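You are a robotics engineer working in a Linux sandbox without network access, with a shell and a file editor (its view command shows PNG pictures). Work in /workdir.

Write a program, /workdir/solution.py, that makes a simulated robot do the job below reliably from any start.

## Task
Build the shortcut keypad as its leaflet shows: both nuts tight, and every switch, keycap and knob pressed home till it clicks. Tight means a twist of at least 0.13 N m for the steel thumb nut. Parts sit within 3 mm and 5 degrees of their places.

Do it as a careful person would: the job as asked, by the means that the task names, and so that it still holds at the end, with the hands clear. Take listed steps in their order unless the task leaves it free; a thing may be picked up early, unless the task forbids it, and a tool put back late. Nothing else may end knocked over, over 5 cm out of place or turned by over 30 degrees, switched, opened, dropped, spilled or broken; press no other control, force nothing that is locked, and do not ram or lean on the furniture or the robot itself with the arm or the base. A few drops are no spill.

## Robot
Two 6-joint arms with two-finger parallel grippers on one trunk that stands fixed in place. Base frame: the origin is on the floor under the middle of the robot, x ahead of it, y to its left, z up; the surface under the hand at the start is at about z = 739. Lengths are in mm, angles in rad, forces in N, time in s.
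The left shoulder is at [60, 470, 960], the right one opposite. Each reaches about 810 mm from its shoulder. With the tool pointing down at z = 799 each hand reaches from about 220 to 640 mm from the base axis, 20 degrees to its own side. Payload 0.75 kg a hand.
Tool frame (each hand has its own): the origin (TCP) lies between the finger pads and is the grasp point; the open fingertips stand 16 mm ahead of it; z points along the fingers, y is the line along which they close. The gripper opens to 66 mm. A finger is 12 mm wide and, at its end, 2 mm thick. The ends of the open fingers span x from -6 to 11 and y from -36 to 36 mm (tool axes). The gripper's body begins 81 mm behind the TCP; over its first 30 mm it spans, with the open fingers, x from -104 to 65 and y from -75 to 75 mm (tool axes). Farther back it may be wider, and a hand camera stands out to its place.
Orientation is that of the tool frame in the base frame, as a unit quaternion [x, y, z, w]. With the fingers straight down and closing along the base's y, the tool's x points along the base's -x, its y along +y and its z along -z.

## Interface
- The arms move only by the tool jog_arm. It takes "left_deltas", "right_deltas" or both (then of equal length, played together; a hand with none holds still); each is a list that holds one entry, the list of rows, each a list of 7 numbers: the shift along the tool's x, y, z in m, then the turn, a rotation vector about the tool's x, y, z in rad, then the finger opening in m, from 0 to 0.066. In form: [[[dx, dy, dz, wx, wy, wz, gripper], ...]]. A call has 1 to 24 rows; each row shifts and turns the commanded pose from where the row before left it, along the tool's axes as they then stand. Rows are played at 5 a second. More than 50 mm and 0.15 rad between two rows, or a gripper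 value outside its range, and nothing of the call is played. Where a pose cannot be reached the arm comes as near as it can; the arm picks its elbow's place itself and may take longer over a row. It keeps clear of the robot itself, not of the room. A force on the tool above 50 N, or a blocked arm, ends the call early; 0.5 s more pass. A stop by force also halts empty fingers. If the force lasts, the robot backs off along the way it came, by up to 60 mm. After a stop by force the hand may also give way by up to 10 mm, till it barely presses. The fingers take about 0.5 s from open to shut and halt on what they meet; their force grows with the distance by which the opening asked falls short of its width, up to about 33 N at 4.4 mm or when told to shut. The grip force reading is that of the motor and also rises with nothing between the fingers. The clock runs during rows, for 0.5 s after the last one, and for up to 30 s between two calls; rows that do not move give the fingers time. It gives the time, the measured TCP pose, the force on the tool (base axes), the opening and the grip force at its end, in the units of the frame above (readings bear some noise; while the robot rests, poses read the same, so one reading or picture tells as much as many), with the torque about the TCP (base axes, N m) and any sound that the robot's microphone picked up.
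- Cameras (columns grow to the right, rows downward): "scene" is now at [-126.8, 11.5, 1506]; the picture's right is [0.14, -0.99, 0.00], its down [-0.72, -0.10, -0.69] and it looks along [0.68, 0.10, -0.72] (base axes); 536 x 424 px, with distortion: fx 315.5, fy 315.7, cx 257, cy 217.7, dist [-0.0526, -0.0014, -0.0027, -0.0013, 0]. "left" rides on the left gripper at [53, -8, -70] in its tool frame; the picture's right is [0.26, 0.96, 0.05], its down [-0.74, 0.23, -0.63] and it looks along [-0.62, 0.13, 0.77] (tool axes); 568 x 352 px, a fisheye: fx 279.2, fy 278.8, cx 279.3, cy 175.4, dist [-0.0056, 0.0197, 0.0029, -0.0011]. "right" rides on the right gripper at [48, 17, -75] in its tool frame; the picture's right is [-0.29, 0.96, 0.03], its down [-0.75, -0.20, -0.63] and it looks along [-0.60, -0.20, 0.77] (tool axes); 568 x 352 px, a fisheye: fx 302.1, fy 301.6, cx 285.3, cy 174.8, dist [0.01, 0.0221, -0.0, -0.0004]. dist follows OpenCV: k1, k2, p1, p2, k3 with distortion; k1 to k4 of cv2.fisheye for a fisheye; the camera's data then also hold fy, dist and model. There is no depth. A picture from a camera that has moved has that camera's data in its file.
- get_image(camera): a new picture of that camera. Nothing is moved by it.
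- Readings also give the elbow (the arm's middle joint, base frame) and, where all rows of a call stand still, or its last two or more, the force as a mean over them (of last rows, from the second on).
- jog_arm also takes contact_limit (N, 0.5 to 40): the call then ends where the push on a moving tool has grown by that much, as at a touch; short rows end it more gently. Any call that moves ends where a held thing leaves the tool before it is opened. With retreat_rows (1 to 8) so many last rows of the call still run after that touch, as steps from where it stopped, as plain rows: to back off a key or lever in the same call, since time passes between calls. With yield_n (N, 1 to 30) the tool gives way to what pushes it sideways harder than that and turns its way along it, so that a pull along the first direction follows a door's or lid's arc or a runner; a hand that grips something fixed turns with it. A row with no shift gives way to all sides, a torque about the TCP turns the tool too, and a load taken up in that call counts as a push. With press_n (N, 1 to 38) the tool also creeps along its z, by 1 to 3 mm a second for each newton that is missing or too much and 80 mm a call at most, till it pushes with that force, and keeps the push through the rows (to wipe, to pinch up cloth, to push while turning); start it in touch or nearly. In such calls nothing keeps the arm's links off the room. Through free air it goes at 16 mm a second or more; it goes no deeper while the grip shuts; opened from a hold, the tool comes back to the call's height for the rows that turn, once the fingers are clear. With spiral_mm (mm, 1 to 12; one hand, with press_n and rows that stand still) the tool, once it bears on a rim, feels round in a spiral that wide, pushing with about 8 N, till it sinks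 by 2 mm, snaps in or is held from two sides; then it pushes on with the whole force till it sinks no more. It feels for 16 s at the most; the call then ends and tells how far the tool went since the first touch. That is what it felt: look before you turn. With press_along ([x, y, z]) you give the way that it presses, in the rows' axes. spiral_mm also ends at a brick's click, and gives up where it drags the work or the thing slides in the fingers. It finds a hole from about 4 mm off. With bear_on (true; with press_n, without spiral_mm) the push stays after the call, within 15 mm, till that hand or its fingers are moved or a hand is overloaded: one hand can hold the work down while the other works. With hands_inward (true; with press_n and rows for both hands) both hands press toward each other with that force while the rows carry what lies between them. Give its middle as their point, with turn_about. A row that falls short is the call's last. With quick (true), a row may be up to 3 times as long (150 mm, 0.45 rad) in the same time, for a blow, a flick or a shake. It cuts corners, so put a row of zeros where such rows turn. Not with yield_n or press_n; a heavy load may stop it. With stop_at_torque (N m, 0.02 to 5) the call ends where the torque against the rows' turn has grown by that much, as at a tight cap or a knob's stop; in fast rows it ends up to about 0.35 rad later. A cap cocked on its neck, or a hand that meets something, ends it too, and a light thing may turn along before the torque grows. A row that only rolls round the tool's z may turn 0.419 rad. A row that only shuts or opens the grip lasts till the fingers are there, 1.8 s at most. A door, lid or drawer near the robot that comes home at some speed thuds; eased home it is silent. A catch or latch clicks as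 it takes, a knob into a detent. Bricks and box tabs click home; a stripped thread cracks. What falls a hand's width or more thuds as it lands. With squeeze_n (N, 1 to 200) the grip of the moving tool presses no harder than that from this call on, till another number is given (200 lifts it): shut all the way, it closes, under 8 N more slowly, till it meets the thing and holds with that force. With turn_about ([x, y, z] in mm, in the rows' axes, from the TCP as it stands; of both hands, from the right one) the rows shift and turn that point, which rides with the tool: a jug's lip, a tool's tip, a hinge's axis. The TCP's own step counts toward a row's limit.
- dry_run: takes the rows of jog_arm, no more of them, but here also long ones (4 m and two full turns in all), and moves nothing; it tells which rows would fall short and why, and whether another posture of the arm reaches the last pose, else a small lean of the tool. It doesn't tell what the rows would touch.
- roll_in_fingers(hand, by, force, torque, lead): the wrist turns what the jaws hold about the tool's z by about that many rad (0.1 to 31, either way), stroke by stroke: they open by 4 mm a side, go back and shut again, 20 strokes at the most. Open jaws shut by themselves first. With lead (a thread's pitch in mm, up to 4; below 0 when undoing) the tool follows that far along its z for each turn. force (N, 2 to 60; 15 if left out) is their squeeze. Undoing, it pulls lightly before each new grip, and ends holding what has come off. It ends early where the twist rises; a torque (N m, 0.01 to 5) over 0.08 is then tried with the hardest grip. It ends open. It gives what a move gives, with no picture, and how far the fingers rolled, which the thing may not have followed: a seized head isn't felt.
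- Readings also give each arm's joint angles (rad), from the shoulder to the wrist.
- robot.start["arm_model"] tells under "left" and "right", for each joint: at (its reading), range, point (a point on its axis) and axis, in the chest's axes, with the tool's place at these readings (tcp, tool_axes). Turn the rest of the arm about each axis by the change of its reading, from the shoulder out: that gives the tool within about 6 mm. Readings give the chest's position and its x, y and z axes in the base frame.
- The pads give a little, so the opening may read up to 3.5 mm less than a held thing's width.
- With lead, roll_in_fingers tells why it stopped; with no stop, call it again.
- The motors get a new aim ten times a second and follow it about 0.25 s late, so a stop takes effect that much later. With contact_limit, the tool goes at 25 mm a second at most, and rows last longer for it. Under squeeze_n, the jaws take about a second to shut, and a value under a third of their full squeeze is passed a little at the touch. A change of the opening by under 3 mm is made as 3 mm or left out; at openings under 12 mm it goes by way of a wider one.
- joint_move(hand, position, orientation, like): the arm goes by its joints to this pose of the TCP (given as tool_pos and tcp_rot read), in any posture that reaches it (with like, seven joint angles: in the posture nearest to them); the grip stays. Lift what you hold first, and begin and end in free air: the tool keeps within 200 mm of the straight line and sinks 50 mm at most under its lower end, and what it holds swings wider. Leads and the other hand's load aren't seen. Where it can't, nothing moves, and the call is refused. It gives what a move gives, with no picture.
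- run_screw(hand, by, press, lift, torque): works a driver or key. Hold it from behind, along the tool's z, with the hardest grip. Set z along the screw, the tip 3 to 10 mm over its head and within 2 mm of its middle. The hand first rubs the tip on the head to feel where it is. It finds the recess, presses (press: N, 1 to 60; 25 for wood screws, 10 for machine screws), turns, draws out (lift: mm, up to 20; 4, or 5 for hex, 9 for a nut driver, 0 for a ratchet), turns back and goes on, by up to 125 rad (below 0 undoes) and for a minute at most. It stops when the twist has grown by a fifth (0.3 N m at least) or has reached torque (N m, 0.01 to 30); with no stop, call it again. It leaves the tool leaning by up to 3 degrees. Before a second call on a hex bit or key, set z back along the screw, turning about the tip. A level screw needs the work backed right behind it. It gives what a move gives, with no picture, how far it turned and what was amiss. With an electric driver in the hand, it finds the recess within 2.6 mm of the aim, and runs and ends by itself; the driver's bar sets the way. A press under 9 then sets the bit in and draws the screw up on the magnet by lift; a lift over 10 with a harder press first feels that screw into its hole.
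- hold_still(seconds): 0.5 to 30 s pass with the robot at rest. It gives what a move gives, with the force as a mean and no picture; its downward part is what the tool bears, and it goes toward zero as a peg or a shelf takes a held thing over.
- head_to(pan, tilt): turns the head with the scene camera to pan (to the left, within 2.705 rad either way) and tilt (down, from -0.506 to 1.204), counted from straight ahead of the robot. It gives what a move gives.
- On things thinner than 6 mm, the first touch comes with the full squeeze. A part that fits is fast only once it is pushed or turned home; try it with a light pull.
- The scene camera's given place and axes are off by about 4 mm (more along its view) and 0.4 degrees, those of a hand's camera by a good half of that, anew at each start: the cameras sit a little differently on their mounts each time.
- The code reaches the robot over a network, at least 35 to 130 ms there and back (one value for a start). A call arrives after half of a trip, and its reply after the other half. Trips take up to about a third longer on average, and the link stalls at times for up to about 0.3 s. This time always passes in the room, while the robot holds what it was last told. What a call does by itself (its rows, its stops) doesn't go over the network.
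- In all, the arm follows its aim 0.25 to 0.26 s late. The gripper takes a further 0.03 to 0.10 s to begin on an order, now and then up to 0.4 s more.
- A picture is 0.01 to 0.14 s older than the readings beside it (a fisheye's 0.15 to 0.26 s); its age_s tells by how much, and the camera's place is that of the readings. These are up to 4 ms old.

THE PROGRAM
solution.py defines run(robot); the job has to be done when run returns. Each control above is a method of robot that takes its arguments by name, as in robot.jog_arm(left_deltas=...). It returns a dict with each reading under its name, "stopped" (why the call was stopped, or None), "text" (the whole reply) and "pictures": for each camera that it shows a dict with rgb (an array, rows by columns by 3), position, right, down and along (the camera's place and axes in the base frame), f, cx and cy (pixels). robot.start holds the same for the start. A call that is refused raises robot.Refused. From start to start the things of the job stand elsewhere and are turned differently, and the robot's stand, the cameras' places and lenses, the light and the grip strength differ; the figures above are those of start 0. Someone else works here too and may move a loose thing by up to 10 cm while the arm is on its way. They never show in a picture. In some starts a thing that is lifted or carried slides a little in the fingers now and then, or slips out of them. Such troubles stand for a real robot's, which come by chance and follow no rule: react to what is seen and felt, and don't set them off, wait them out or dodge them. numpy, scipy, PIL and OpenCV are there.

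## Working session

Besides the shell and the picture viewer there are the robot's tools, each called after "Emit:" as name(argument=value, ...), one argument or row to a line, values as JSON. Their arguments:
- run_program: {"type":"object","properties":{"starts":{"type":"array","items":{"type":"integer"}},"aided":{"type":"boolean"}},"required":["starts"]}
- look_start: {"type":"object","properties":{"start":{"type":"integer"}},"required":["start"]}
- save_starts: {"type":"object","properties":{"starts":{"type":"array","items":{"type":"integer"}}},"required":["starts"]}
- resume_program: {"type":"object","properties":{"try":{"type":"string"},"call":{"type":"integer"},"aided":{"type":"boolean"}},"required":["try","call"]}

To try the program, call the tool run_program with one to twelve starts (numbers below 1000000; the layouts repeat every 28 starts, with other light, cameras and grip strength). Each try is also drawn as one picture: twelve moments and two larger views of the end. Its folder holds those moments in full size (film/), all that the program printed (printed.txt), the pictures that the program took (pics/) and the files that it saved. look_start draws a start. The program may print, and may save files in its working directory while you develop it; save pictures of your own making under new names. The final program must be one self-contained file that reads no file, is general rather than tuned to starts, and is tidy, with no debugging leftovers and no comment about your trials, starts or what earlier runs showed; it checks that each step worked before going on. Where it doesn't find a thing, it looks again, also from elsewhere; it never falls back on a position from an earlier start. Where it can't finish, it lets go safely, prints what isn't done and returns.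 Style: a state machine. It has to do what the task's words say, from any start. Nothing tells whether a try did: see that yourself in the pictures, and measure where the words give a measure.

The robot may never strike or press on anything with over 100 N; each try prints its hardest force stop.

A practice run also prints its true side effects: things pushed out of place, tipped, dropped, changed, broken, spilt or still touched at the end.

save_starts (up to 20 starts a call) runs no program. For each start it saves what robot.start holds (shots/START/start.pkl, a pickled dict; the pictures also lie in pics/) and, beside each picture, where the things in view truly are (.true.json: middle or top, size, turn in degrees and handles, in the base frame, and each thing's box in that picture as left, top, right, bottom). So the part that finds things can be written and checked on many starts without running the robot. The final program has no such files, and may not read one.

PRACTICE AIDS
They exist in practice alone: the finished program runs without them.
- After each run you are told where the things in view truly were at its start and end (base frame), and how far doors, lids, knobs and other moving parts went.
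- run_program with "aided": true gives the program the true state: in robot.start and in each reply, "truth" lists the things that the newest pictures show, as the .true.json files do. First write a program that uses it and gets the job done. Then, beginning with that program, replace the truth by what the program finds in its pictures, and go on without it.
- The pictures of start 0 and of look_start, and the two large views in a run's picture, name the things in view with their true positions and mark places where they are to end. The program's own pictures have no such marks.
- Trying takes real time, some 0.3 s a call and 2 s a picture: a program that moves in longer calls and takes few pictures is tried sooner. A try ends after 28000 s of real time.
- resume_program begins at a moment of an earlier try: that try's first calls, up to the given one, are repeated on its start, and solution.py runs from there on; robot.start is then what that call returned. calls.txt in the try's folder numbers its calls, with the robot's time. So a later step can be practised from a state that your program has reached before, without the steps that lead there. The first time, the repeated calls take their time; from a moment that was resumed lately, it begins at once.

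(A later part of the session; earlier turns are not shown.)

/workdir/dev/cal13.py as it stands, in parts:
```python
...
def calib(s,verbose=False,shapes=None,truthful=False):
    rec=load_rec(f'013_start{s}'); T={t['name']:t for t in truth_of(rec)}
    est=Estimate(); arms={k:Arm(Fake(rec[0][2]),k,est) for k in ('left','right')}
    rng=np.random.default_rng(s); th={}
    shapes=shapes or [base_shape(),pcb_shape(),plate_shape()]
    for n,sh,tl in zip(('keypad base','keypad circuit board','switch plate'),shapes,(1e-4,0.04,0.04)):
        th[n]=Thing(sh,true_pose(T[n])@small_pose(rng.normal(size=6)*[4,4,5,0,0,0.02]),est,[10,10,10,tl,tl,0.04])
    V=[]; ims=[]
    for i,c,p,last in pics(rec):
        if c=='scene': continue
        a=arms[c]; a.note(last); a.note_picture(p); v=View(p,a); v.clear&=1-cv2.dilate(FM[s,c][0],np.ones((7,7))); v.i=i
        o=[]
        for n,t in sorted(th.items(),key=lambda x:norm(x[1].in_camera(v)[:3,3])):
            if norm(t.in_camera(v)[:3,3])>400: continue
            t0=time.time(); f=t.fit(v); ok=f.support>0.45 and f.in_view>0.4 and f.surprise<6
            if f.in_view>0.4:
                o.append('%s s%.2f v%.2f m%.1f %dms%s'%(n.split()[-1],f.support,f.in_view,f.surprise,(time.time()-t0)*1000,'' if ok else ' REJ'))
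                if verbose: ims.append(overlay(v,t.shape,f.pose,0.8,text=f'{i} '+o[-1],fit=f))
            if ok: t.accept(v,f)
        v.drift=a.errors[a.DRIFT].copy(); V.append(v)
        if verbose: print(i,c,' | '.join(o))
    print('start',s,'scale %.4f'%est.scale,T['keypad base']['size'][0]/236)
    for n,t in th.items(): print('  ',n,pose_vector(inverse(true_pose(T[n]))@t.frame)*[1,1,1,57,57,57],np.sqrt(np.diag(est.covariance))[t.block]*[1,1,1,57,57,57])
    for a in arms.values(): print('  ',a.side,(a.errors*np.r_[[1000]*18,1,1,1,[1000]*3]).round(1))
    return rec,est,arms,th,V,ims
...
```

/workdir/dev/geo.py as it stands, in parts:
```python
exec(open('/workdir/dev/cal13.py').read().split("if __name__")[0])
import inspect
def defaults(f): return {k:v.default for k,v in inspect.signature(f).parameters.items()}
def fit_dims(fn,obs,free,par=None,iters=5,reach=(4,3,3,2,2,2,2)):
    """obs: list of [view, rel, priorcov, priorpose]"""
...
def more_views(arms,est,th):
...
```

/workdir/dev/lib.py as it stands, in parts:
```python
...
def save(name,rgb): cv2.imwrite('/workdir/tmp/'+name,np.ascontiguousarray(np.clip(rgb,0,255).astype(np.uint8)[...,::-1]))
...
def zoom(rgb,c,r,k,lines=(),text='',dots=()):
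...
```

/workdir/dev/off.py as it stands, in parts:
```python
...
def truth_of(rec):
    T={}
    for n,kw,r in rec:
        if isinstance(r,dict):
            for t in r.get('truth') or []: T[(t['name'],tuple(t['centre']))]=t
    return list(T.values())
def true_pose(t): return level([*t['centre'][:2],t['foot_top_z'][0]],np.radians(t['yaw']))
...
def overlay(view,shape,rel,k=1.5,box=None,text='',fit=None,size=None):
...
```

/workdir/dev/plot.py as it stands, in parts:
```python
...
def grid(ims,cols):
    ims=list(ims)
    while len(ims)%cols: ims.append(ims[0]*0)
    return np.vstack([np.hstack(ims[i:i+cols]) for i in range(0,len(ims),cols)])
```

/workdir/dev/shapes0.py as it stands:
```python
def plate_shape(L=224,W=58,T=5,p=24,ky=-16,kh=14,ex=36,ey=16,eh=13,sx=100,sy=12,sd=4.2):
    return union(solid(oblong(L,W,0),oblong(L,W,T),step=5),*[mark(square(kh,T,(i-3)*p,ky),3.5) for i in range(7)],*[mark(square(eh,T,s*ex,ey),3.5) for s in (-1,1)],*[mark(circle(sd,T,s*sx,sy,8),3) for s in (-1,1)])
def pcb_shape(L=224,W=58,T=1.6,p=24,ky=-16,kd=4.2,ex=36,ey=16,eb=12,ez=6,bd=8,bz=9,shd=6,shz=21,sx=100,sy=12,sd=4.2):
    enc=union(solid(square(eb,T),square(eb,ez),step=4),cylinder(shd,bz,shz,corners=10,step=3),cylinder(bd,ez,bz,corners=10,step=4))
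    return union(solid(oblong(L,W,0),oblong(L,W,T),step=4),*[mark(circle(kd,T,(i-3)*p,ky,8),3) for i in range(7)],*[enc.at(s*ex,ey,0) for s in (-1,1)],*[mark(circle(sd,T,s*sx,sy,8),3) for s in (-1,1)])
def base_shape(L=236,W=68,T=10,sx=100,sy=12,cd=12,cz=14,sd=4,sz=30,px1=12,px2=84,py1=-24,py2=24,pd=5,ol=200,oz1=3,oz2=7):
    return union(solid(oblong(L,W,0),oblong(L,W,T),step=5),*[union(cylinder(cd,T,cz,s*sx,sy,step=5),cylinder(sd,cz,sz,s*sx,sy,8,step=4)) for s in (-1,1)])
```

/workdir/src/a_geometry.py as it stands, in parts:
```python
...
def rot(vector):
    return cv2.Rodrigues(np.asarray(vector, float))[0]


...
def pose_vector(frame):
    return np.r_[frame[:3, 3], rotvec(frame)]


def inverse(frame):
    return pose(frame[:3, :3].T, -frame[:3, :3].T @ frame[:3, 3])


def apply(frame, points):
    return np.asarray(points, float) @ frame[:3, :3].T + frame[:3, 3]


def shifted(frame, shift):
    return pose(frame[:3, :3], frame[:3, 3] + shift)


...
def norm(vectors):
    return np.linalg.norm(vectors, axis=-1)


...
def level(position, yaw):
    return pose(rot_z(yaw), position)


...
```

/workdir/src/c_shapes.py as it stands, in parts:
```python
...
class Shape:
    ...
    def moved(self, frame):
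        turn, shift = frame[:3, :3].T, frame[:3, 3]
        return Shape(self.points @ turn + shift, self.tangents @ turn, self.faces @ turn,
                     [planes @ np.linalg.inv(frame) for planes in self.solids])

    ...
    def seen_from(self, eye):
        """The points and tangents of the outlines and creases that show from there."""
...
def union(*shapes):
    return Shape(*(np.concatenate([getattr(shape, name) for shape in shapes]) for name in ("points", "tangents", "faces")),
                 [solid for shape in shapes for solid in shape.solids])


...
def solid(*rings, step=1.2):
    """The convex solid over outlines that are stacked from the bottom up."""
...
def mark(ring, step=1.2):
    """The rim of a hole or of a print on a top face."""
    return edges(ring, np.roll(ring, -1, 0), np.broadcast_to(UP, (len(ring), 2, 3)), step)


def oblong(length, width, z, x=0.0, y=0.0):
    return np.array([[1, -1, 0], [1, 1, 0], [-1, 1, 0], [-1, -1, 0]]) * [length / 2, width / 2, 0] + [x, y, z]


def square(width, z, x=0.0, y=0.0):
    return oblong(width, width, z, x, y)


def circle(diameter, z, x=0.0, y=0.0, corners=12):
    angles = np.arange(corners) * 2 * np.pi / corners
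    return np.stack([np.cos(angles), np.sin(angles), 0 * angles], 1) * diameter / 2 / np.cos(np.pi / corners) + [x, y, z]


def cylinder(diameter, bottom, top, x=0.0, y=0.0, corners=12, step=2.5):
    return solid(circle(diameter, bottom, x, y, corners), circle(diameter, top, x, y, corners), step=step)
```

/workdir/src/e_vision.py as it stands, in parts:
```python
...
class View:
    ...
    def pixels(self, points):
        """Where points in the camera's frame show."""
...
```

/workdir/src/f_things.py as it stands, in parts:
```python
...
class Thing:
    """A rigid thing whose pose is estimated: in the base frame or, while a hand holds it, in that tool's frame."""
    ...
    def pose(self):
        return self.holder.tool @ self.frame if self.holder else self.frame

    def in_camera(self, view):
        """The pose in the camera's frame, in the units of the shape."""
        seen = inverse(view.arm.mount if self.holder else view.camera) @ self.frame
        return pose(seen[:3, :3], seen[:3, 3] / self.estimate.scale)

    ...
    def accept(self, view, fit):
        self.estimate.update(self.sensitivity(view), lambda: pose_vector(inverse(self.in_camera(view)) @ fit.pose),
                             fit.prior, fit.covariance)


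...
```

View /workdir/tmp/m.png

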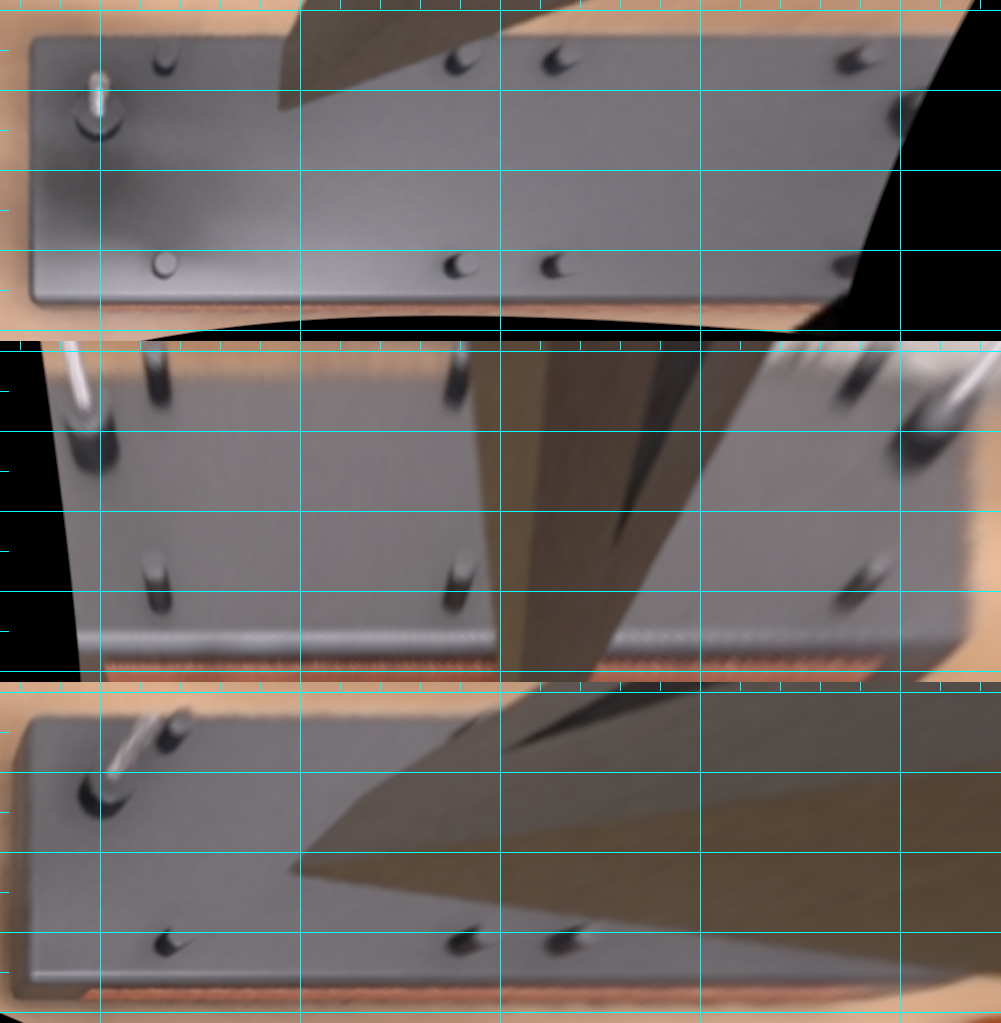

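```bash
cd /workdir && cat >> dev/shapes0.py <<'E'
def base_shape(L=236,W=68,T=10,c=1.2,sx=100,sy=12,cd=12,cz=14,sd=4,sz=30,px1=12,px2=84,py1=-25,py2=25,pd=6,pz=14,ol=200,oz=5,oh=4):
    body=solid(oblong(L-2*c,W-2*c,0),oblong(L,W,c*0.9),oblong(L,W,T-c*0.9),oblong(L-2*c,W-2*c,T),step=5)
    return union(body,mark(oblong(ol,oh,W/2+0.2,0,oz),6).moved(pose(rot([np.pi/2,0,0]))),*[union(cylinder(cd,T,cz,s*sx,sy,step=5),cylinder(sd,cz,sz,s*sx,sy,8,step=4)) for s in (-1,1)],
       *[cylinder(pd,T,pz,s*x,y,8,step=5) for s in (-1,1) for x in (px1,px2) for y in (py1,py2)])
def switch_shape(z0=3,lw=13.6,z1=8,fw=15.6,z2=9,hw=14.6,z3=14.5,tw=11.5,sw=5.5,z4=18,cl=3.6,ct=1.0):
    return union(solid(square(lw,z0),square(lw,z1)),solid(square(fw,z1),square(fw,z2)),solid(square(hw,z2),square(tw,z3)),solid(square(sw,z3),square(sw,z4)),mark(oblong(cl,ct,z4),2),mark(oblong(ct,cl,z4),2))
def cap_shape(w=18,w1=17.6,z1=3,tw=14,z2=9.6):
    return solid(square(w,0),square(w1,z1),square(tw,z2))
def nut_shape(d=16,h=10,hd=4.4):
    return union(cylinder(d,0,h,corners=32,step=1.5),mark(circle(hd,h)))
def knob_shape(d=16,h=16,d2=16):
    return solid(circle(d,0,corners=32),circle(d2,h,corners=32),step=1.5)
E
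cat > tmp/a.py <<'E'
exec(open('dev/geo.py').read())
from collections import defaultdict
O=defaultdict(list)
SM={'switch':switch_shape,'keycap':cap_shape,'nut':nut_shape,'knob':knob_shape}
for s in (0,3,5,12,20,24):
    rec,est,arms,th,V,_=calib(s)
    if s==0: V+=more_views(arms,est,th)
    for n,t in th.items():
        for v in V:
            if norm(t.in_camera(v)[:3,3])<270:
                f=t.fit(v)
                if f.in_view>0.45 and f.support>0.4: O[n.split()[-1]].append([v,f.pose,f.prior*2,t.in_camera(v)])
    for tr in truth_of(rec):
        k=tr['name'].split()[-1]
        if k in SM and tr['tilt']<3 and tr['size'][0]<25:
            if k=='knob' and s<4: print(tr)
            b=[x for x in truth_of(rec) if x['name']=='keypad base'][0]
            t=Thing(SM[k](),shifted(true_pose(tr),th['keypad base'].frame[:3,3]-true_pose(b)[:3,3]),est,[2,2,0.5,1e-3,1e-3,0.02]); t.MODEL_ERROR=np.array([.3,.3,5,.02,.02,.02]); G=[]
            for v in sorted(V,key=lambda v:norm(t.in_camera(v)[:3,3])):
                if norm(t.in_camera(v)[:3,3])<210:
                    f=t.fit(v)
                    if f.in_view>0.9 and f.support>0.4: t.accept(v,f); G.append(v)
            for v in G:
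                if norm(t.in_camera(v)[:3,3])<190: O[k].append([v,t.fit(v).pose,np.diag([.3,.3,.3,.005,.005,.02])**2,t.in_camera(v)])
    del rec
fit_dims(plate_shape,O['plate'],'W T p ky kh ex ey eh sx sy sd'.split())
P={}
P['board']=pcb_shape(**fit_dims(pcb_shape,O['board'],'W T p ky kd ex ey eb ez bd bz shd shz sx sy sd'.split(),iters=7))
P['base']=base_shape(**fit_dims(base_shape,O['base'],'W T c sx sy cd cz sd sz px1 px2 py1 py2 pd pz ol oz oh'.split(),iters=7))
for k,f in SM.items(): P[k]=f(**fit_dims(f,O[k],list(defaults(f)),iters=8,reach=(3,2)))
ims=[]
for k in SM:
    for v,rel,_,_ in sorted(O[k],key=lambda o:norm(o[1][:3,3]))[:6]: ims.append(overlay(v,P[k],rel,box=1.3,size=260))
save('m.png',grid(ims,6))
E
python3 tmp/a.py | grep -v "^   \(left\|right\)"
```

```text
start 0 scale 0.9618 0.9576271186440678
   keypad base [ 1.83  3.98 -1.28 -0.   -0.   -0.53] [0.93 0.74 1.67 0.01 0.01 0.11]
   keypad circuit board [ 0.82  3.86 -4.56  0.72 -0.06 -0.2 ] [0.87 0.69 1.56 0.23 0.13 0.09]
   switch plate [ 1.51  4.64 -2.48 -0.06  0.08 -0.43] [0.78 0.59 1.37 0.21 0.12 0.09]
start 3 scale 0.9392 0.940677966101695
   keypad base [-3.01  1.29  1.52 -0.    0.   -0.16] [0.7  0.8  1.27 0.01 0.01 0.1 ]
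   keypad circuit board [ 3.2  -1.7  -1.27 -0.94  0.1   0.07] [0.58 0.73 1.11 0.21 0.11 0.09]
   switch plate [-2.57  1.47 -1.12  0.14 -0.02 -0.01] [0.58 0.71 1.2  0.21 0.09 0.09]
{'name': 'black knob', 'centre': [564.0, 239.0, 733.0], 'size': [16.0, 15.0, 15.0], 'yaw': -77.0, 'tilt': 0, 'foot_top_z': [726.0, 741.0]}
start 5 scale 0.9825 0.9830508474576272
   keypad base [-0.33  3.43  4.96 -0.   -0.    0.08] [0.68 0.65 1.23 0.01 0.01 0.09]
   keypad circuit board [-0.16 -4.81 -0.21 -0.72 -0.07  0.19] [0.63 0.63 1.16 0.19 0.11 0.08]
   switch plate [-0.05  2.68  0.11  0.23 -0.01  0.13] [0.55 0.54 1.09 0.19 0.1  0.08]
start 12 scale 0.9265 0.9279661016949152
   keypad base [-0.21 -0.99  3.35 -0.   -0.   -0.52] [0.71 0.77 1.38 0.01 0.01 0.1 ]
   keypad circuit board [-0.7  -0.37  1.43 -0.08  0.01 -0.47] [0.58 0.67 1.19 0.21 0.11 0.09]
   switch plate [-1.49 -0.63  1.11  0.3  -0.09 -0.3 ] [0.69 0.68 1.25 0.23 0.13 0.1 ]
start 20 scale 0.9475 0.9491525423728814
   keypad base [ 3.87  9.91  3.12 -0.    0.   -0.4 ] [0.75 0.72 1.55 0.01 0.01 0.1 ]
   keypad circuit board [ -2.07 -10.21  -0.85  -0.26  -0.12   0.38] [0.73 0.66 1.41 0.22 0.12 0.09]
   switch plate [3.49 9.53 0.98 0.22 0.24 0.25] [0.62 0.61 1.26 0.22 0.11 0.08]
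start 24 scale 0.9754 0.9745762711864406
   keypad base [ 1.65  0.48  2.65 -0.    0.   -1.1 ] [0.6  0.65 1.11 0.01 0.01 0.09]
   keypad circuit board [-1.09  0.75 -1.52 -0.49  0.01 -0.64] [0.54 0.6  1.04 0.25 0.13 0.1 ]
   switch plate [-1.57 -2.32 12.89 -0.17  6.71 -0.52] [0.61 0.64 1.02 0.19 0.1  0.09]
54 views support 0.90 W=58.12(0.02) T=4.99(0.03) p=23.99(0.01) ky=-16.01(0.01) kh=13.82(0.01) ex=35.98(0.01) ey=15.98(0.01) eh=12.80(0.02) sx=99.98(0.03) sy=11.98(0.03) sd=3.70(0.04)
45 views support 0.78 W=58.15(0.02) T=1.20(0.04) p=24.00(0.01) ky=-15.98(0.02) kd=3.81(0.02) ex=36.13(0.01) ey=15.89(0.02) eb=10.77(0.03) ez=5.81(0.05) bd=8.81(0.04) bz=8.95(0.06) shd=4.70(0.03) shz=20.77(0.06) sx=100.02(0.04) sy=11.99(0.03) sd=3.57(0.05)
26 views support 0.66 W=65.88(0.03) T=9.59(0.04) c=0.22(0.02) sx=100.37(0.02) sy=12.25(0.03) cd=11.63(0.05) cz=14.47(0.06) sd=2.43(0.04) sz=29.25(0.10) px1=12.04(0.03) px2=84.39(0.03) py1=-24.78(0.03) py2=25.44(0.03) pd=5.55(0.03) pz=14.48(0.05) ol=201.22(0.28) oz=3.06(0.04) oh=5.26(0.05)
12 views support 0.73 z0=1.37(0.09) lw=13.76(0.07) z1=5.12(0.08) fw=15.61(0.04) z2=5.14(0.08) hw=15.65(0.04) z3=11.62(0.07) tw=11.88(0.03) sw=5.57(0.04) z4=14.79(0.08) cl=1.89(0.12) ct=1.33(0.11)
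3 views support 0.52 w=20.15(0.09) w1=17.68(0.21) z1=0.96(0.30) tw=14.74(0.06) z2=7.62(0.07)
4 views support 0.65 d=14.99(0.07) h=9.69(0.09) hd=3.94(0.11)
0 views support nan d=16.00(1.83) h=16.00(1.83) d2=16.00(1.83)
numpy/_core/fromnumeric.py:3860: RuntimeWarning: Mean of empty slice.
  return _methods._mean(a, axis=axis, dtype=dtype,
numpy/_core/_methods.py:144: RuntimeWarning: invalid value encountered in scalar divide
  ret = ret.dtype.type(ret / rcount)
```

View /workdir/tmp/m.png

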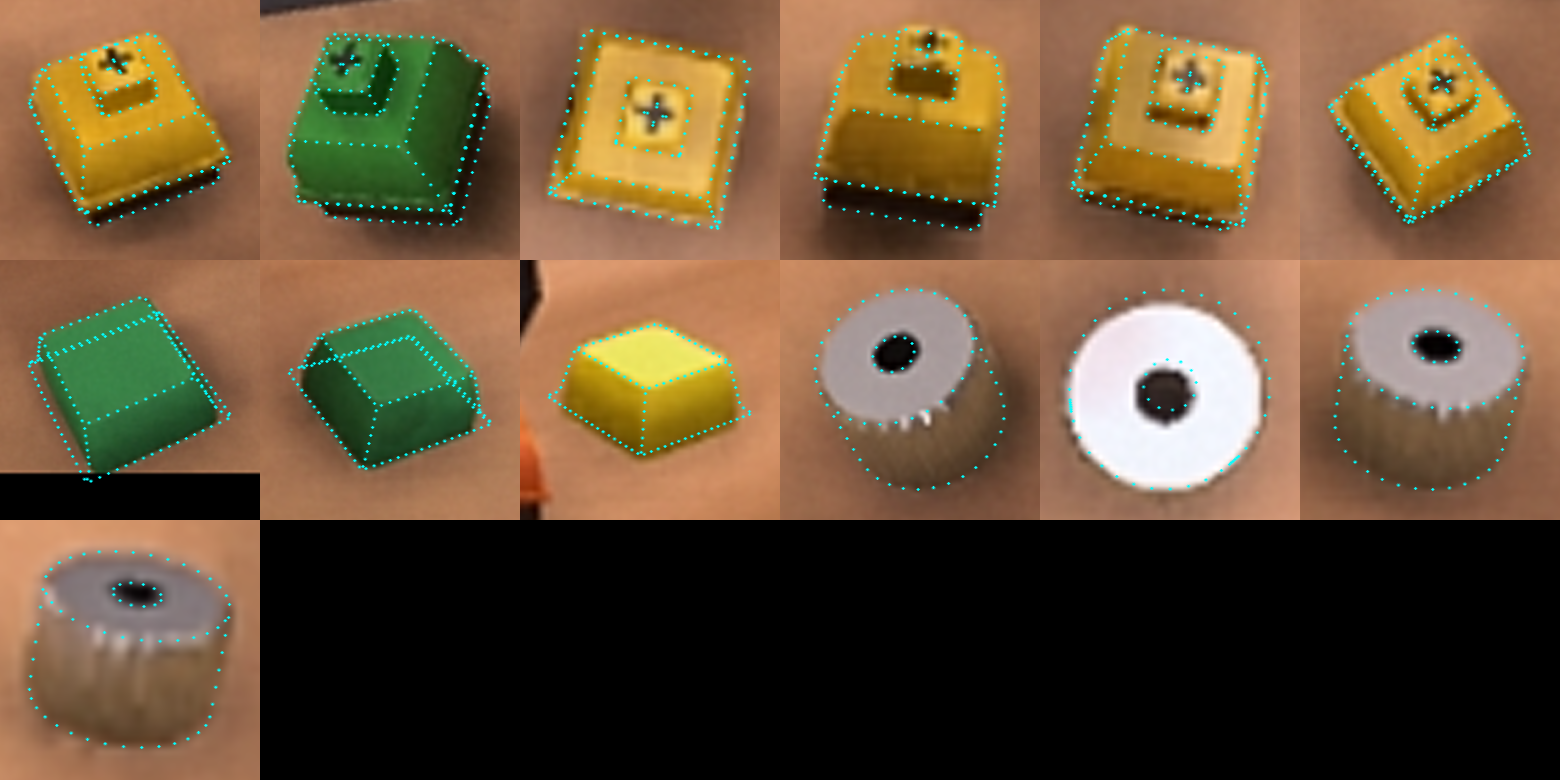

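```bash
cd /workdir && python3 - <<'E'
s=open('dev/cal13.py').read()
s=s.replace("    V=[]; ims=[]\n","""        if truthful and T[n]['tilt']==0:
            th[n]=Thing(sh,true_pose(T[n]),est,[.3,.3,.3,1e-3,5e-4,0.006])
            if 'base' in n: th[n].MODEL_ERROR=np.array([.5,1,3,.02,.01,.003])
            if 'board' in n: th[n].MODEL_ERROR=np.array([.1,.1,.3,.01,.003,.001])
    V=[]; ims=[]
""")
open('dev/cal13.py','w').write(s)
s=open('tmp/a.py').read()
s=s.replace("calib(s)","calib(s,truthful=True)").replace("(0,3,5,12,20,24)","(0,3,5,12,20)").replace("[2,2,0.5,1e-3,1e-3,0.02]","[.6,.6,0.3,1e-3,1e-3,0.01]").replace("<190","<215").replace("<210","<240")
s=s.replace("'W T c sx","'L W T c sx")
s=s.replace("save('m.png'","""ims=ims[6:]
for v,rel,_,_ in sorted(O['base'],key=lambda o:norm(o[1][:3,3]))[:3]:
    for c in ([-100,12,15],[-105,-30,5]): ims.append(zoom(255*(v.lens['rgb']/255)**0.6,v.pixels(apply(rel,c)),26,5,dots=[(v.pixels(apply(rel,P['base'].seen_from(inverse(rel)[:3,3])[0])),(0,255,255))]))
for v,rel,_,_ in sorted(O['board'],key=lambda o:norm(o[1][:3,3]))[:6]:
    ims.append(zoom(v.lens['rgb'],v.pixels(apply(rel,[-36,16,10])),26,5,dots=[(v.pixels(apply(rel,P['board'].seen_from(inverse(rel)[:3,3])[0])),(0,255,255))]))
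save('m.png'""")
open('tmp/a.py','w').write(s)
E
sed -i 's/^def cap_shape.*/def cap_shape(w=18,z1=2.5,tw=14.5,z2=9.6):/; s/square(w1,z1),square(tw,z2))/square(w,z1),square(tw,z2))/' dev/shapes0.py
python3 tmp/a.py | grep -v "^   \(keypad\|switch\)"; cp tmp/a.py dev/fitdims.py
```

```text
start 0 scale 0.9600 0.9576271186440678
   left [ 10.4 -16.2  27.2  -9.5 -48.4 -48.2   0.    5.6  -4.7   9.9  -1.7   0.   -0.4   0.1   0.3  -0.9   0.4  -0.1   0.2   1.6  -2.6  -2.1   2.9   3. ]
   right [  8.8  -3.4   3.  -13.6 -21.  -30.3   0.    3.2   1.6  -3.9   2.1   0.   -0.3   0.    0.1  -0.3   0.3   0.1  -0.7   0.4  -4.7  -1.    0.   -0.1]
start 3 scale 0.9391 0.940677966101695
   left [-40.4 -19.7   9.  106.5  -0.4   7.5   0.   18.3  -2.6  -0.4  -4.2   0.    0.1   0.    0.2   0.3   0.3   0.   -0.4   0.8   1.6  -2.8  -2.3  -2.7]
   right [ 10.3   6.2  -4.8 -36.8   5.   29.3   0.   -3.1   2.1  -3.8  -0.8   0.    0.2   0.2   0.1   0.3  -0.2  -0.1  -2.4   1.6   2.4   2.8   0.2   1.3]
{'name': 'black knob', 'centre': [564.0, 239.0, 733.0], 'size': [16.0, 15.0, 15.0], 'yaw': -77.0, 'tilt': 0, 'foot_top_z': [726.0, 741.0]}
start 5 scale 0.9815 0.9830508474576272
   left [-14.7  -9.   10.7  41.8  -9.5 -27.6   0.    2.8  -1.8   1.1   0.1   0.   -0.1  -0.2  -0.1   0.2   0.1   0.3   0.    4.4  -4.2   3.9   1.9   1.6]
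   right [ 22.1  -0.9   5.4 -42.6 -30.8 -48.9   0.    4.7  -1.6   0.4  -0.2   0.   -0.5  -0.    0.   -0.9   0.4   0.2   1.8   0.4   1.3  -1.3   3.8   1.6]
start 12 scale 0.9273 0.9279661016949152
   left [-0.9  1.7 -7.9  6.3  6.8 60.5  0.   0.2  2.3  2.1  3.2  0.  -0.2  0.1  0.1 -0.2  0.2  0.1  1.6  1.3 -1.3 -1.9  2.8  0.7]
   right [-25.2  -9.    1.4  58.1  22.  -14.9   0.    4.5  -0.1   4.3  -2.    0.    0.1   0.1   0.1   0.2   0.   -0.    1.   -0.5  -0.5   0.7   1.    0.4]
start 20 scale 0.9456 0.9491525423728814
   left [-18.3 -38.6  33.7  86.4 -52.1   5.9   0.   18.3  -5.6  23.5  -3.6   0.   -0.5   0.2   0.6  -0.8   1.    0.2   0.2   3.5   2.7  -3.6  -3.   -2.1]
   right [  4.7  -2.4  -1.9  10.3 -24.   56.3   0.   10.5  -0.8  -1.5  -0.9   0.   -0.5  -0.    0.2  -0.8   0.7   0.2   0.7  -1.   -3.7  -2.9   2.6   2.3]
45 views support 0.90 W=58.09(0.02) T=4.98(0.04) p=23.99(0.01) ky=-16.01(0.01) kh=13.83(0.01) ex=35.97(0.02) ey=15.98(0.02) eh=12.81(0.02) sx=99.96(0.03) sy=11.96(0.03) sd=3.70(0.04)
40 views support 0.79 W=58.14(0.02) T=0.96(0.04) p=24.01(0.01) ky=-16.00(0.02) kd=3.81(0.02) ex=36.11(0.02) ey=15.95(0.02) eb=10.75(0.03) ez=5.47(0.06) bd=8.84(0.04) bz=8.69(0.06) shd=4.75(0.03) shz=20.18(0.06) sx=100.01(0.04) sy=11.98(0.03) sd=3.53(0.05)
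21 views support 0.40 L=219.15(0.24) W=65.64(0.10) T=8.47(0.05) c=0.02(0.02) sx=94.49(0.09) sy=11.24(0.06) cd=10.20(0.11) cz=13.31(0.10) sd=2.73(0.08) sz=27.84(0.11) px1=11.86(0.04) px2=79.41(0.09) py1=-25.26(0.07) py2=24.84(0.06) pd=4.81(0.05) pz=13.23(0.08) ol=188.41(0.48) oz=4.49(0.06) oh=2.01(0.09)
21 views support 0.74 z0=3.59(0.07) lw=13.74(0.06) z1=7.44(0.06) fw=15.63(0.03) z2=7.46(0.06) hw=15.66(0.03) z3=13.95(0.05) tw=11.91(0.03) sw=5.65(0.03) z4=17.25(0.06) cl=1.56(0.09) ct=1.40(0.09)
8 views support 0.79 w=18.24(0.07) z1=1.64(0.30) tw=14.86(0.04) z2=9.39(0.06)
5 views support 0.66 d=14.95(0.07) h=9.81(0.08) hd=3.93(0.11)
0 views support nan d=16.00(1.83) h=16.00(1.83) d2=16.00(1.83)
numpy/_core/fromnumeric.py:3860: RuntimeWarning: Mean of empty slice.
  return _methods._mean(a, axis=axis, dtype=dtype,
numpy/_core/_methods.py:144: RuntimeWarning: invalid value encountered in scalar divide
  ret = ret.dtype.type(ret / rcount)
```

View /workdir/tmp/m.png

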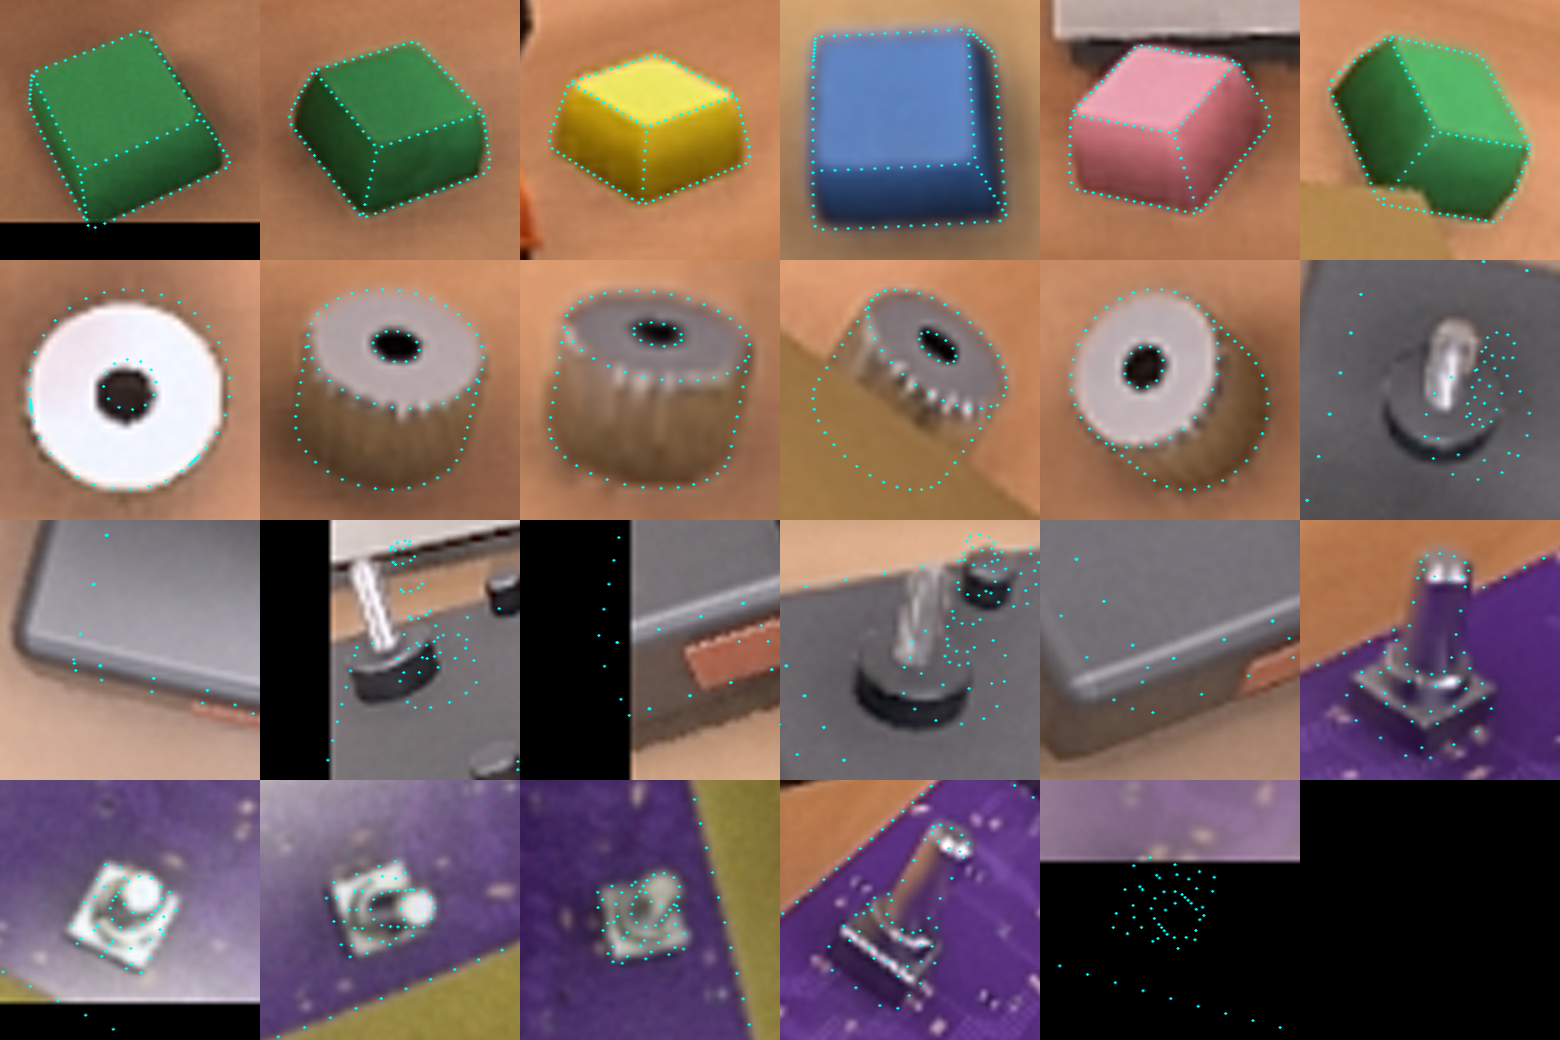

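```bash
cd /workdir && cat >> dev/shapes0.py <<'E'
def base_shape(L=236,W=68,T=10,c=2,B=0,sx=100,sy=12,cd=12,cz=14.5,sd=3.4,sz=29.5,px1=12,px2=84,py1=-25,py2=25,pd=6,pz=14.5,ol=200,oz=5,oh=4):
    body=solid(*[oblong(L-i*c,W-i*c,z) for i,z in ((1.46,B),(0.54,B+.27*c),(0,B+.73*c),(0,T-.73*c),(0.54,T-.27*c),(1.46,T))],step=4)
    return union(body,mark(oblong(ol,oh,W/2+0.2,0,oz),8).moved(pose(rot([np.pi/2,0,0]))),*[union(cylinder(cd,T,cz,s*sx,sy,step=5),cylinder(sd,cz,sz,s*sx,sy,10,step=4)) for s in (-1,1)],
       *[cylinder(pd,T,pz,s*x,y,9,step=5) for s in (-1,1) for x in (px1,px2) for y in (py1,py2)])
E
cat > tmp/a.py <<'E'
exec(open('dev/geo.py').read())
O=[];K=[]
for s in (0,3,5,12,20):
    rec,est,arms,th,V,_=calib(s,truthful=True)
    if s==0: V+=more_views(arms,est,th)
    t=th['keypad base']
    for v in V:
        if norm(t.in_camera(v)[:3,3])<290:
            f=t.fit(v)
            if f.in_view>0.45 and f.support>0.3: O.append([v,f.pose,np.diag([.4,.4,.5,.003,.003,.003])**2,t.in_camera(v)])
    if s==0:
        t=Thing(knob_shape(),level([482,55,739],0),est,[5,5,.3,1e-3,1e-3,1e-3]); t.MODEL_ERROR=np.array([.3,.3,5,.002,.002,.002])
        for v in sorted(V,key=lambda v:norm(t.in_camera(v)[:3,3]))[:8]:
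            f=t.fit(v); print(v.i,f.support,f.in_view)
            if f.in_view>0.9 and f.support>0.4: t.accept(v,f); K.append([v,f.pose,np.diag([.3,.3,.3,.005,.005,.002])**2,t.in_camera(v)])
P=base_shape(**fit_dims(base_shape,O,'W T c B sx sy cd cz sd sz px1 px2 py1 py2 pd pz ol oz oh'.split(),iters=9))
Q=knob_shape(**fit_dims(knob_shape,K,['d','h','d2']))
print(np.mean([pose_vector(inverse(o[3])@o[1]) for o in O],0)*[1,1,1,57,57,57])
ims=[]
for v,rel,_,_ in sorted(O,key=lambda o:norm(o[1][:3,3]))[:4]:
    for c in ([-100,12,15],[-95,-30,5]): ims.append(zoom(255*(v.lens['rgb']/255)**0.6,v.pixels(apply(rel,c)),30,5,dots=[(v.pixels(apply(rel,P.seen_from(inverse(rel)[:3,3])[0])),(0,255,255))]))
for v,rel,_,_ in K[:2]: ims.append(overlay(v,Q,rel,box=1.3,size=300))
save('m.png',grid(ims,5))
E
python3 tmp/a.py | grep -v "^   "
```

```text
start 0 scale 0.9607 0.9576271186440678
107 0.6647781950395998 1.0
108 0.7087536875781136 1.0
60 0.0 0.0
106 0.7363228022941755 1.0
102 0.0 0.0
110 0.0 0.0
101 0.0 0.0
33 0.0 0.0
start 3 scale 0.9396 0.940677966101695
start 5 scale 0.9811 0.9830508474576272
start 12 scale 0.9282 0.9279661016949152
start 20 scale 0.9464 0.9491525423728814
24 views support 0.57 W=66.90(0.08) T=11.18(0.07) c=3.21(0.12) B=-0.46(0.10) sx=100.39(0.03) sy=11.85(0.04) cd=12.02(0.06) cz=15.42(0.08) sd=2.19(0.05) sz=27.36(0.09) px1=12.05(0.03) px2=84.25(0.04) py1=-25.15(0.04) py2=24.85(0.04) pd=5.75(0.04) pz=15.74(0.07) ol=201.46(0.34) oz=4.24(0.12) oh=4.46(0.10)
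3 views support 0.82 d=17.26(0.12) h=14.83(0.08) d2=16.11(0.10)
[ 0.02 -0.14 -0.41 -0.01  0.01  0.01]
```

View /workdir/tmp/m.png

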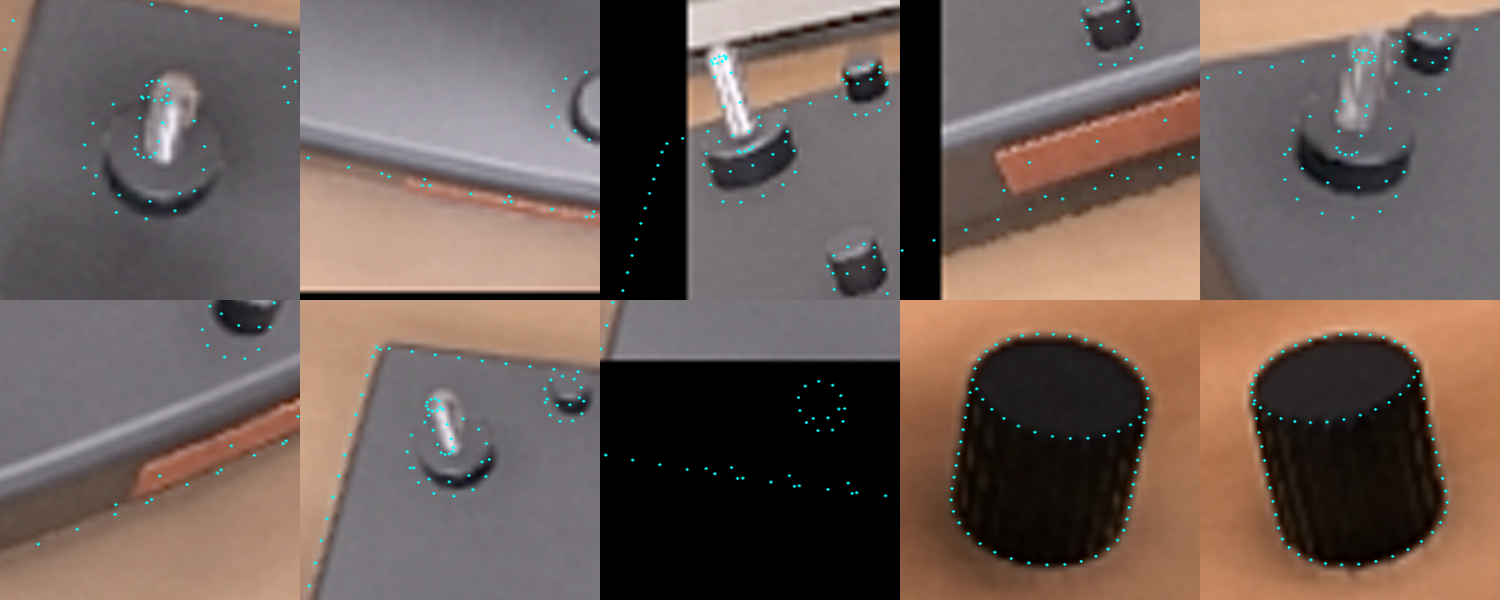

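```bash
cd /workdir && sed -i 's/def base_shape(L=236,W=68,T=10,c=2,B=0,sx=100,sy=12,cd=12,cz=14.5,sd=3.4,sz=29.5,px1=12,px2=84,py1=-25,py2=25,pd=6,pz=14.5,ol=200,oz=5,oh=4)/def base_shape(L=236,W=68,T=12.5,c=2,B=0,sx=100,sy=12,cd=12,cz=16.5,sd=3.8,sz=29.5,px1=12,px2=84,py1=-25,py2=25,pd=6,pz=16.5,ol=200,oz=6.5,oh=4.5)/' dev/shapes0.py && sed -i 's/\[.5,1,3,.02,.01,.003\]/[.2,.3,.8,.01,.005,.002]/' dev/cal13.py && python3 tmp/a.py | grep -v "^   " | tail -3
```

```text
25 views support 0.64 W=67.99(0.08) T=11.77(0.07) c=3.89(0.11) B=-2.68(0.09) sx=100.29(0.03) sy=12.13(0.03) cd=12.09(0.05) cz=15.94(0.07) sd=2.28(0.04) sz=27.42(0.08) px1=12.03(0.03) px2=84.20(0.03) py1=-24.98(0.04) py2=25.15(0.04) pd=5.77(0.03) pz=16.13(0.07) ol=200.49(0.30) oz=4.52(0.12) oh=8.40(0.13)
3 views support 0.83 d=17.09(0.11) h=15.07(0.08) d2=16.22(0.10)
[-0.02 -0.02 -0.44 -0.01  0.   -0.01]
```

View /workdir/tmp/m.png

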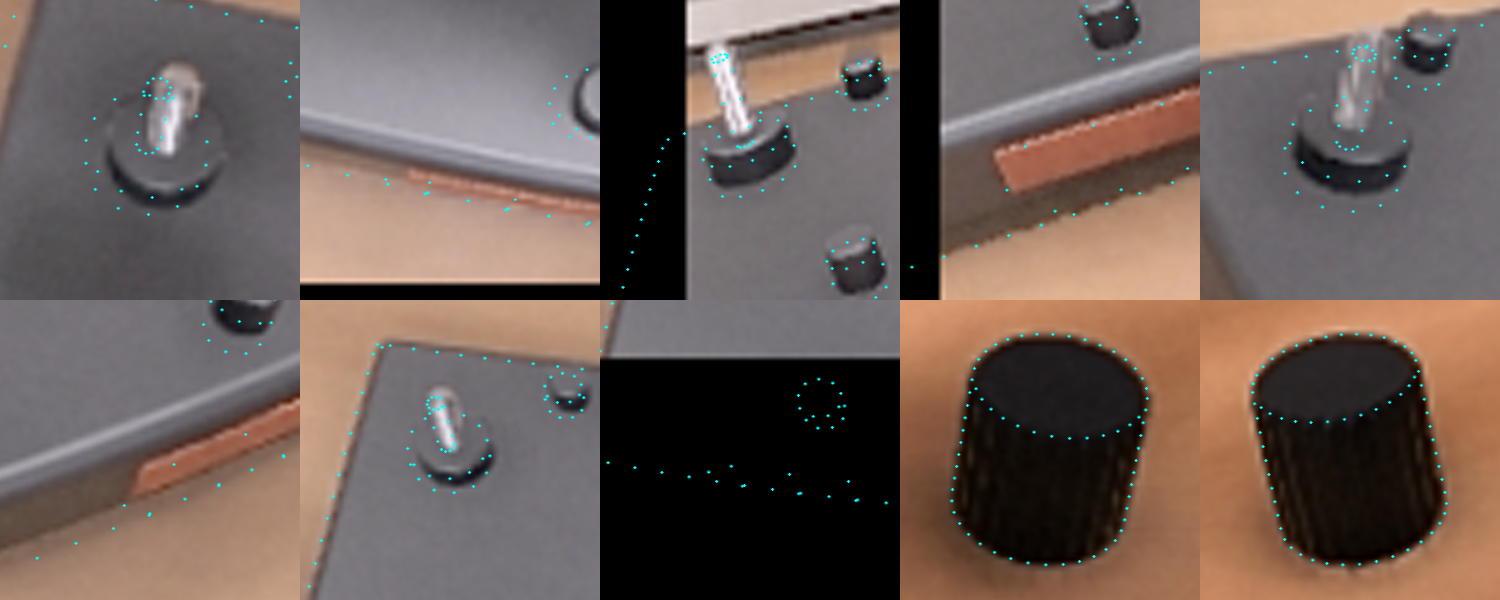

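```bash
cd /workdir && sed -i 's/def base_shape(L=236,W=68,T=12.5.*/def base_shape(L=236,W=68,T=12,c=2,B=0,sx=100,sy=12,cd=12,cz=16,sd=3.8,sz=29.5,px1=12,px2=84,py1=-25,py2=25,pd=6,pz=16,ol=200,oz=6.5,oh=5):/' dev/shapes0.py && python3 - <<'E'
s=open('/workdir/tmp/a.py').read()
s=s.replace("""            f=t.fit(v)
            if f.in_view>0.45 and f.support>0.3: O.append([v,f.pose,np.diag([.4,.4,.5,.003,.003,.003])**2,t.in_camera(v)])""","""            t.MODEL_ERROR=np.array([3,3,3,.016,.016,.02]); f=t.fit(v)
            if f.in_view>0.45 and f.support>0.3: O.append([v,f.pose,np.diag([3,3,3,.01,.01,.01])**2,t.in_camera(v)]); print(s,v.i,v.arm.side,'%.2f'%f.support,f.change*[1,1,1,57,57,57])""")
s=s.replace("'W T c B sx sy cd","'L W T c sy cd")
open('/workdir/tmp/a.py','w').write(s)
E
python3 tmp/a.py | grep -v "^   "
```

```text
start 0 scale 0.9591 0.9576271186440678
0 33 left 0.64 [ 1.5  -0.03 -0.35 -0.41  0.05  0.01]
0 35 left 0.62 [ 1.52 -0.47 -0.07 -0.76  0.08  0.15]
0 60 right 0.55 [-0.71  0.35 -1.26 -0.71 -0.09  0.22]
0 106 left 0.64 [-0.4   0.39  0.6   0.42  0.13  0.11]
0 107 left 0.56 [-0.24  0.26  0.6   0.36  0.22  0.19]
0 109 left 0.42 [-0.05  0.34 -0.47  0.39 -0.09 -0.4 ]
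0 110 left 0.52 [ 1.66  1.59 -1.37  0.01 -0.56 -0.39]
107 0.6657168082389028 1.0
108 0.7070913328738113 1.0
60 0.0 0.0
106 0.7422154587466183 1.0
102 0.0 0.0
110 0.0 0.0
101 0.0 0.0
33 0.0 0.0
start 3 scale 0.9389 0.940677966101695
3 35 left 0.60 [-0.57 -0.56 -1.17  0.49 -0.6   0.24]
3 38 right 0.67 [-0.3   0.37 -0.19  0.41 -0.1   0.06]
3 44 right 0.62 [-0.36  0.49  0.09  0.51 -0.21 -0.13]
3 46 right 0.72 [ 0.28  0.88  0.32  0.61 -0.   -0.07]
3 52 right 0.72 [-0.15  0.27  0.    0.6  -0.03  0.07]
3 58 right 0.67 [-0.31  0.2   0.14  0.42 -0.15  0.05]
3 60 right 0.63 [ 0.14  0.26  0.71  0.7   0.15 -0.15]
start 5 scale 0.9811 0.9830508474576272
5 33 left 0.64 [ 0.44 -0.46  1.2  -0.58  0.33  0.21]
5 35 left 0.62 [-0.17 -0.38  1.14 -1.09  0.03  0.01]
5 60 right 0.59 [-0.7   0.14 -0.88 -0.71 -0.07 -0.01]
start 12 scale 0.9275 0.9279661016949152
12 33 left 0.64 [-0.13 -0.31  0.24 -0.53  0.07 -0.02]
12 35 left 0.60 [ 0.06 -0.27  0.41 -0.74  0.16  0.07]
12 60 right 0.58 [-0.08  0.4  -0.55 -0.61 -0.45 -0.2 ]
start 20 scale 0.9446 0.9491525423728814
20 33 left 0.65 [ 2.01 -0.45  0.74 -0.42  0.23 -0.02]
20 35 left 0.58 [ 0.42  0.67 -0.1  -1.18  0.45  0.11]
20 58 right 0.64 [-0.56  0.52  0.51 -0.61  0.17  0.29]
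20 60 right 0.54 [-0.28 -0.94 -1.32  1.    0.21  0.46]
24 views support 0.73 L=235.12(0.08) W=66.85(0.09) T=14.00(0.08) c=3.74(0.12) sy=11.79(0.03) cd=12.04(0.05) cz=18.14(0.08) sd=2.23(0.04) sz=29.71(0.08) px1=12.00(0.03) px2=83.97(0.03) py1=-25.06(0.04) py2=24.71(0.04) pd=5.88(0.03) pz=18.31(0.07) ol=200.69(0.34) oz=7.02(0.08) oh=5.24(0.07)
3 views support 0.83 d=17.15(0.11) h=14.98(0.08) d2=16.19(0.10)
[ 0.03  0.26 -0.55 -0.13  0.03  0.02]
```

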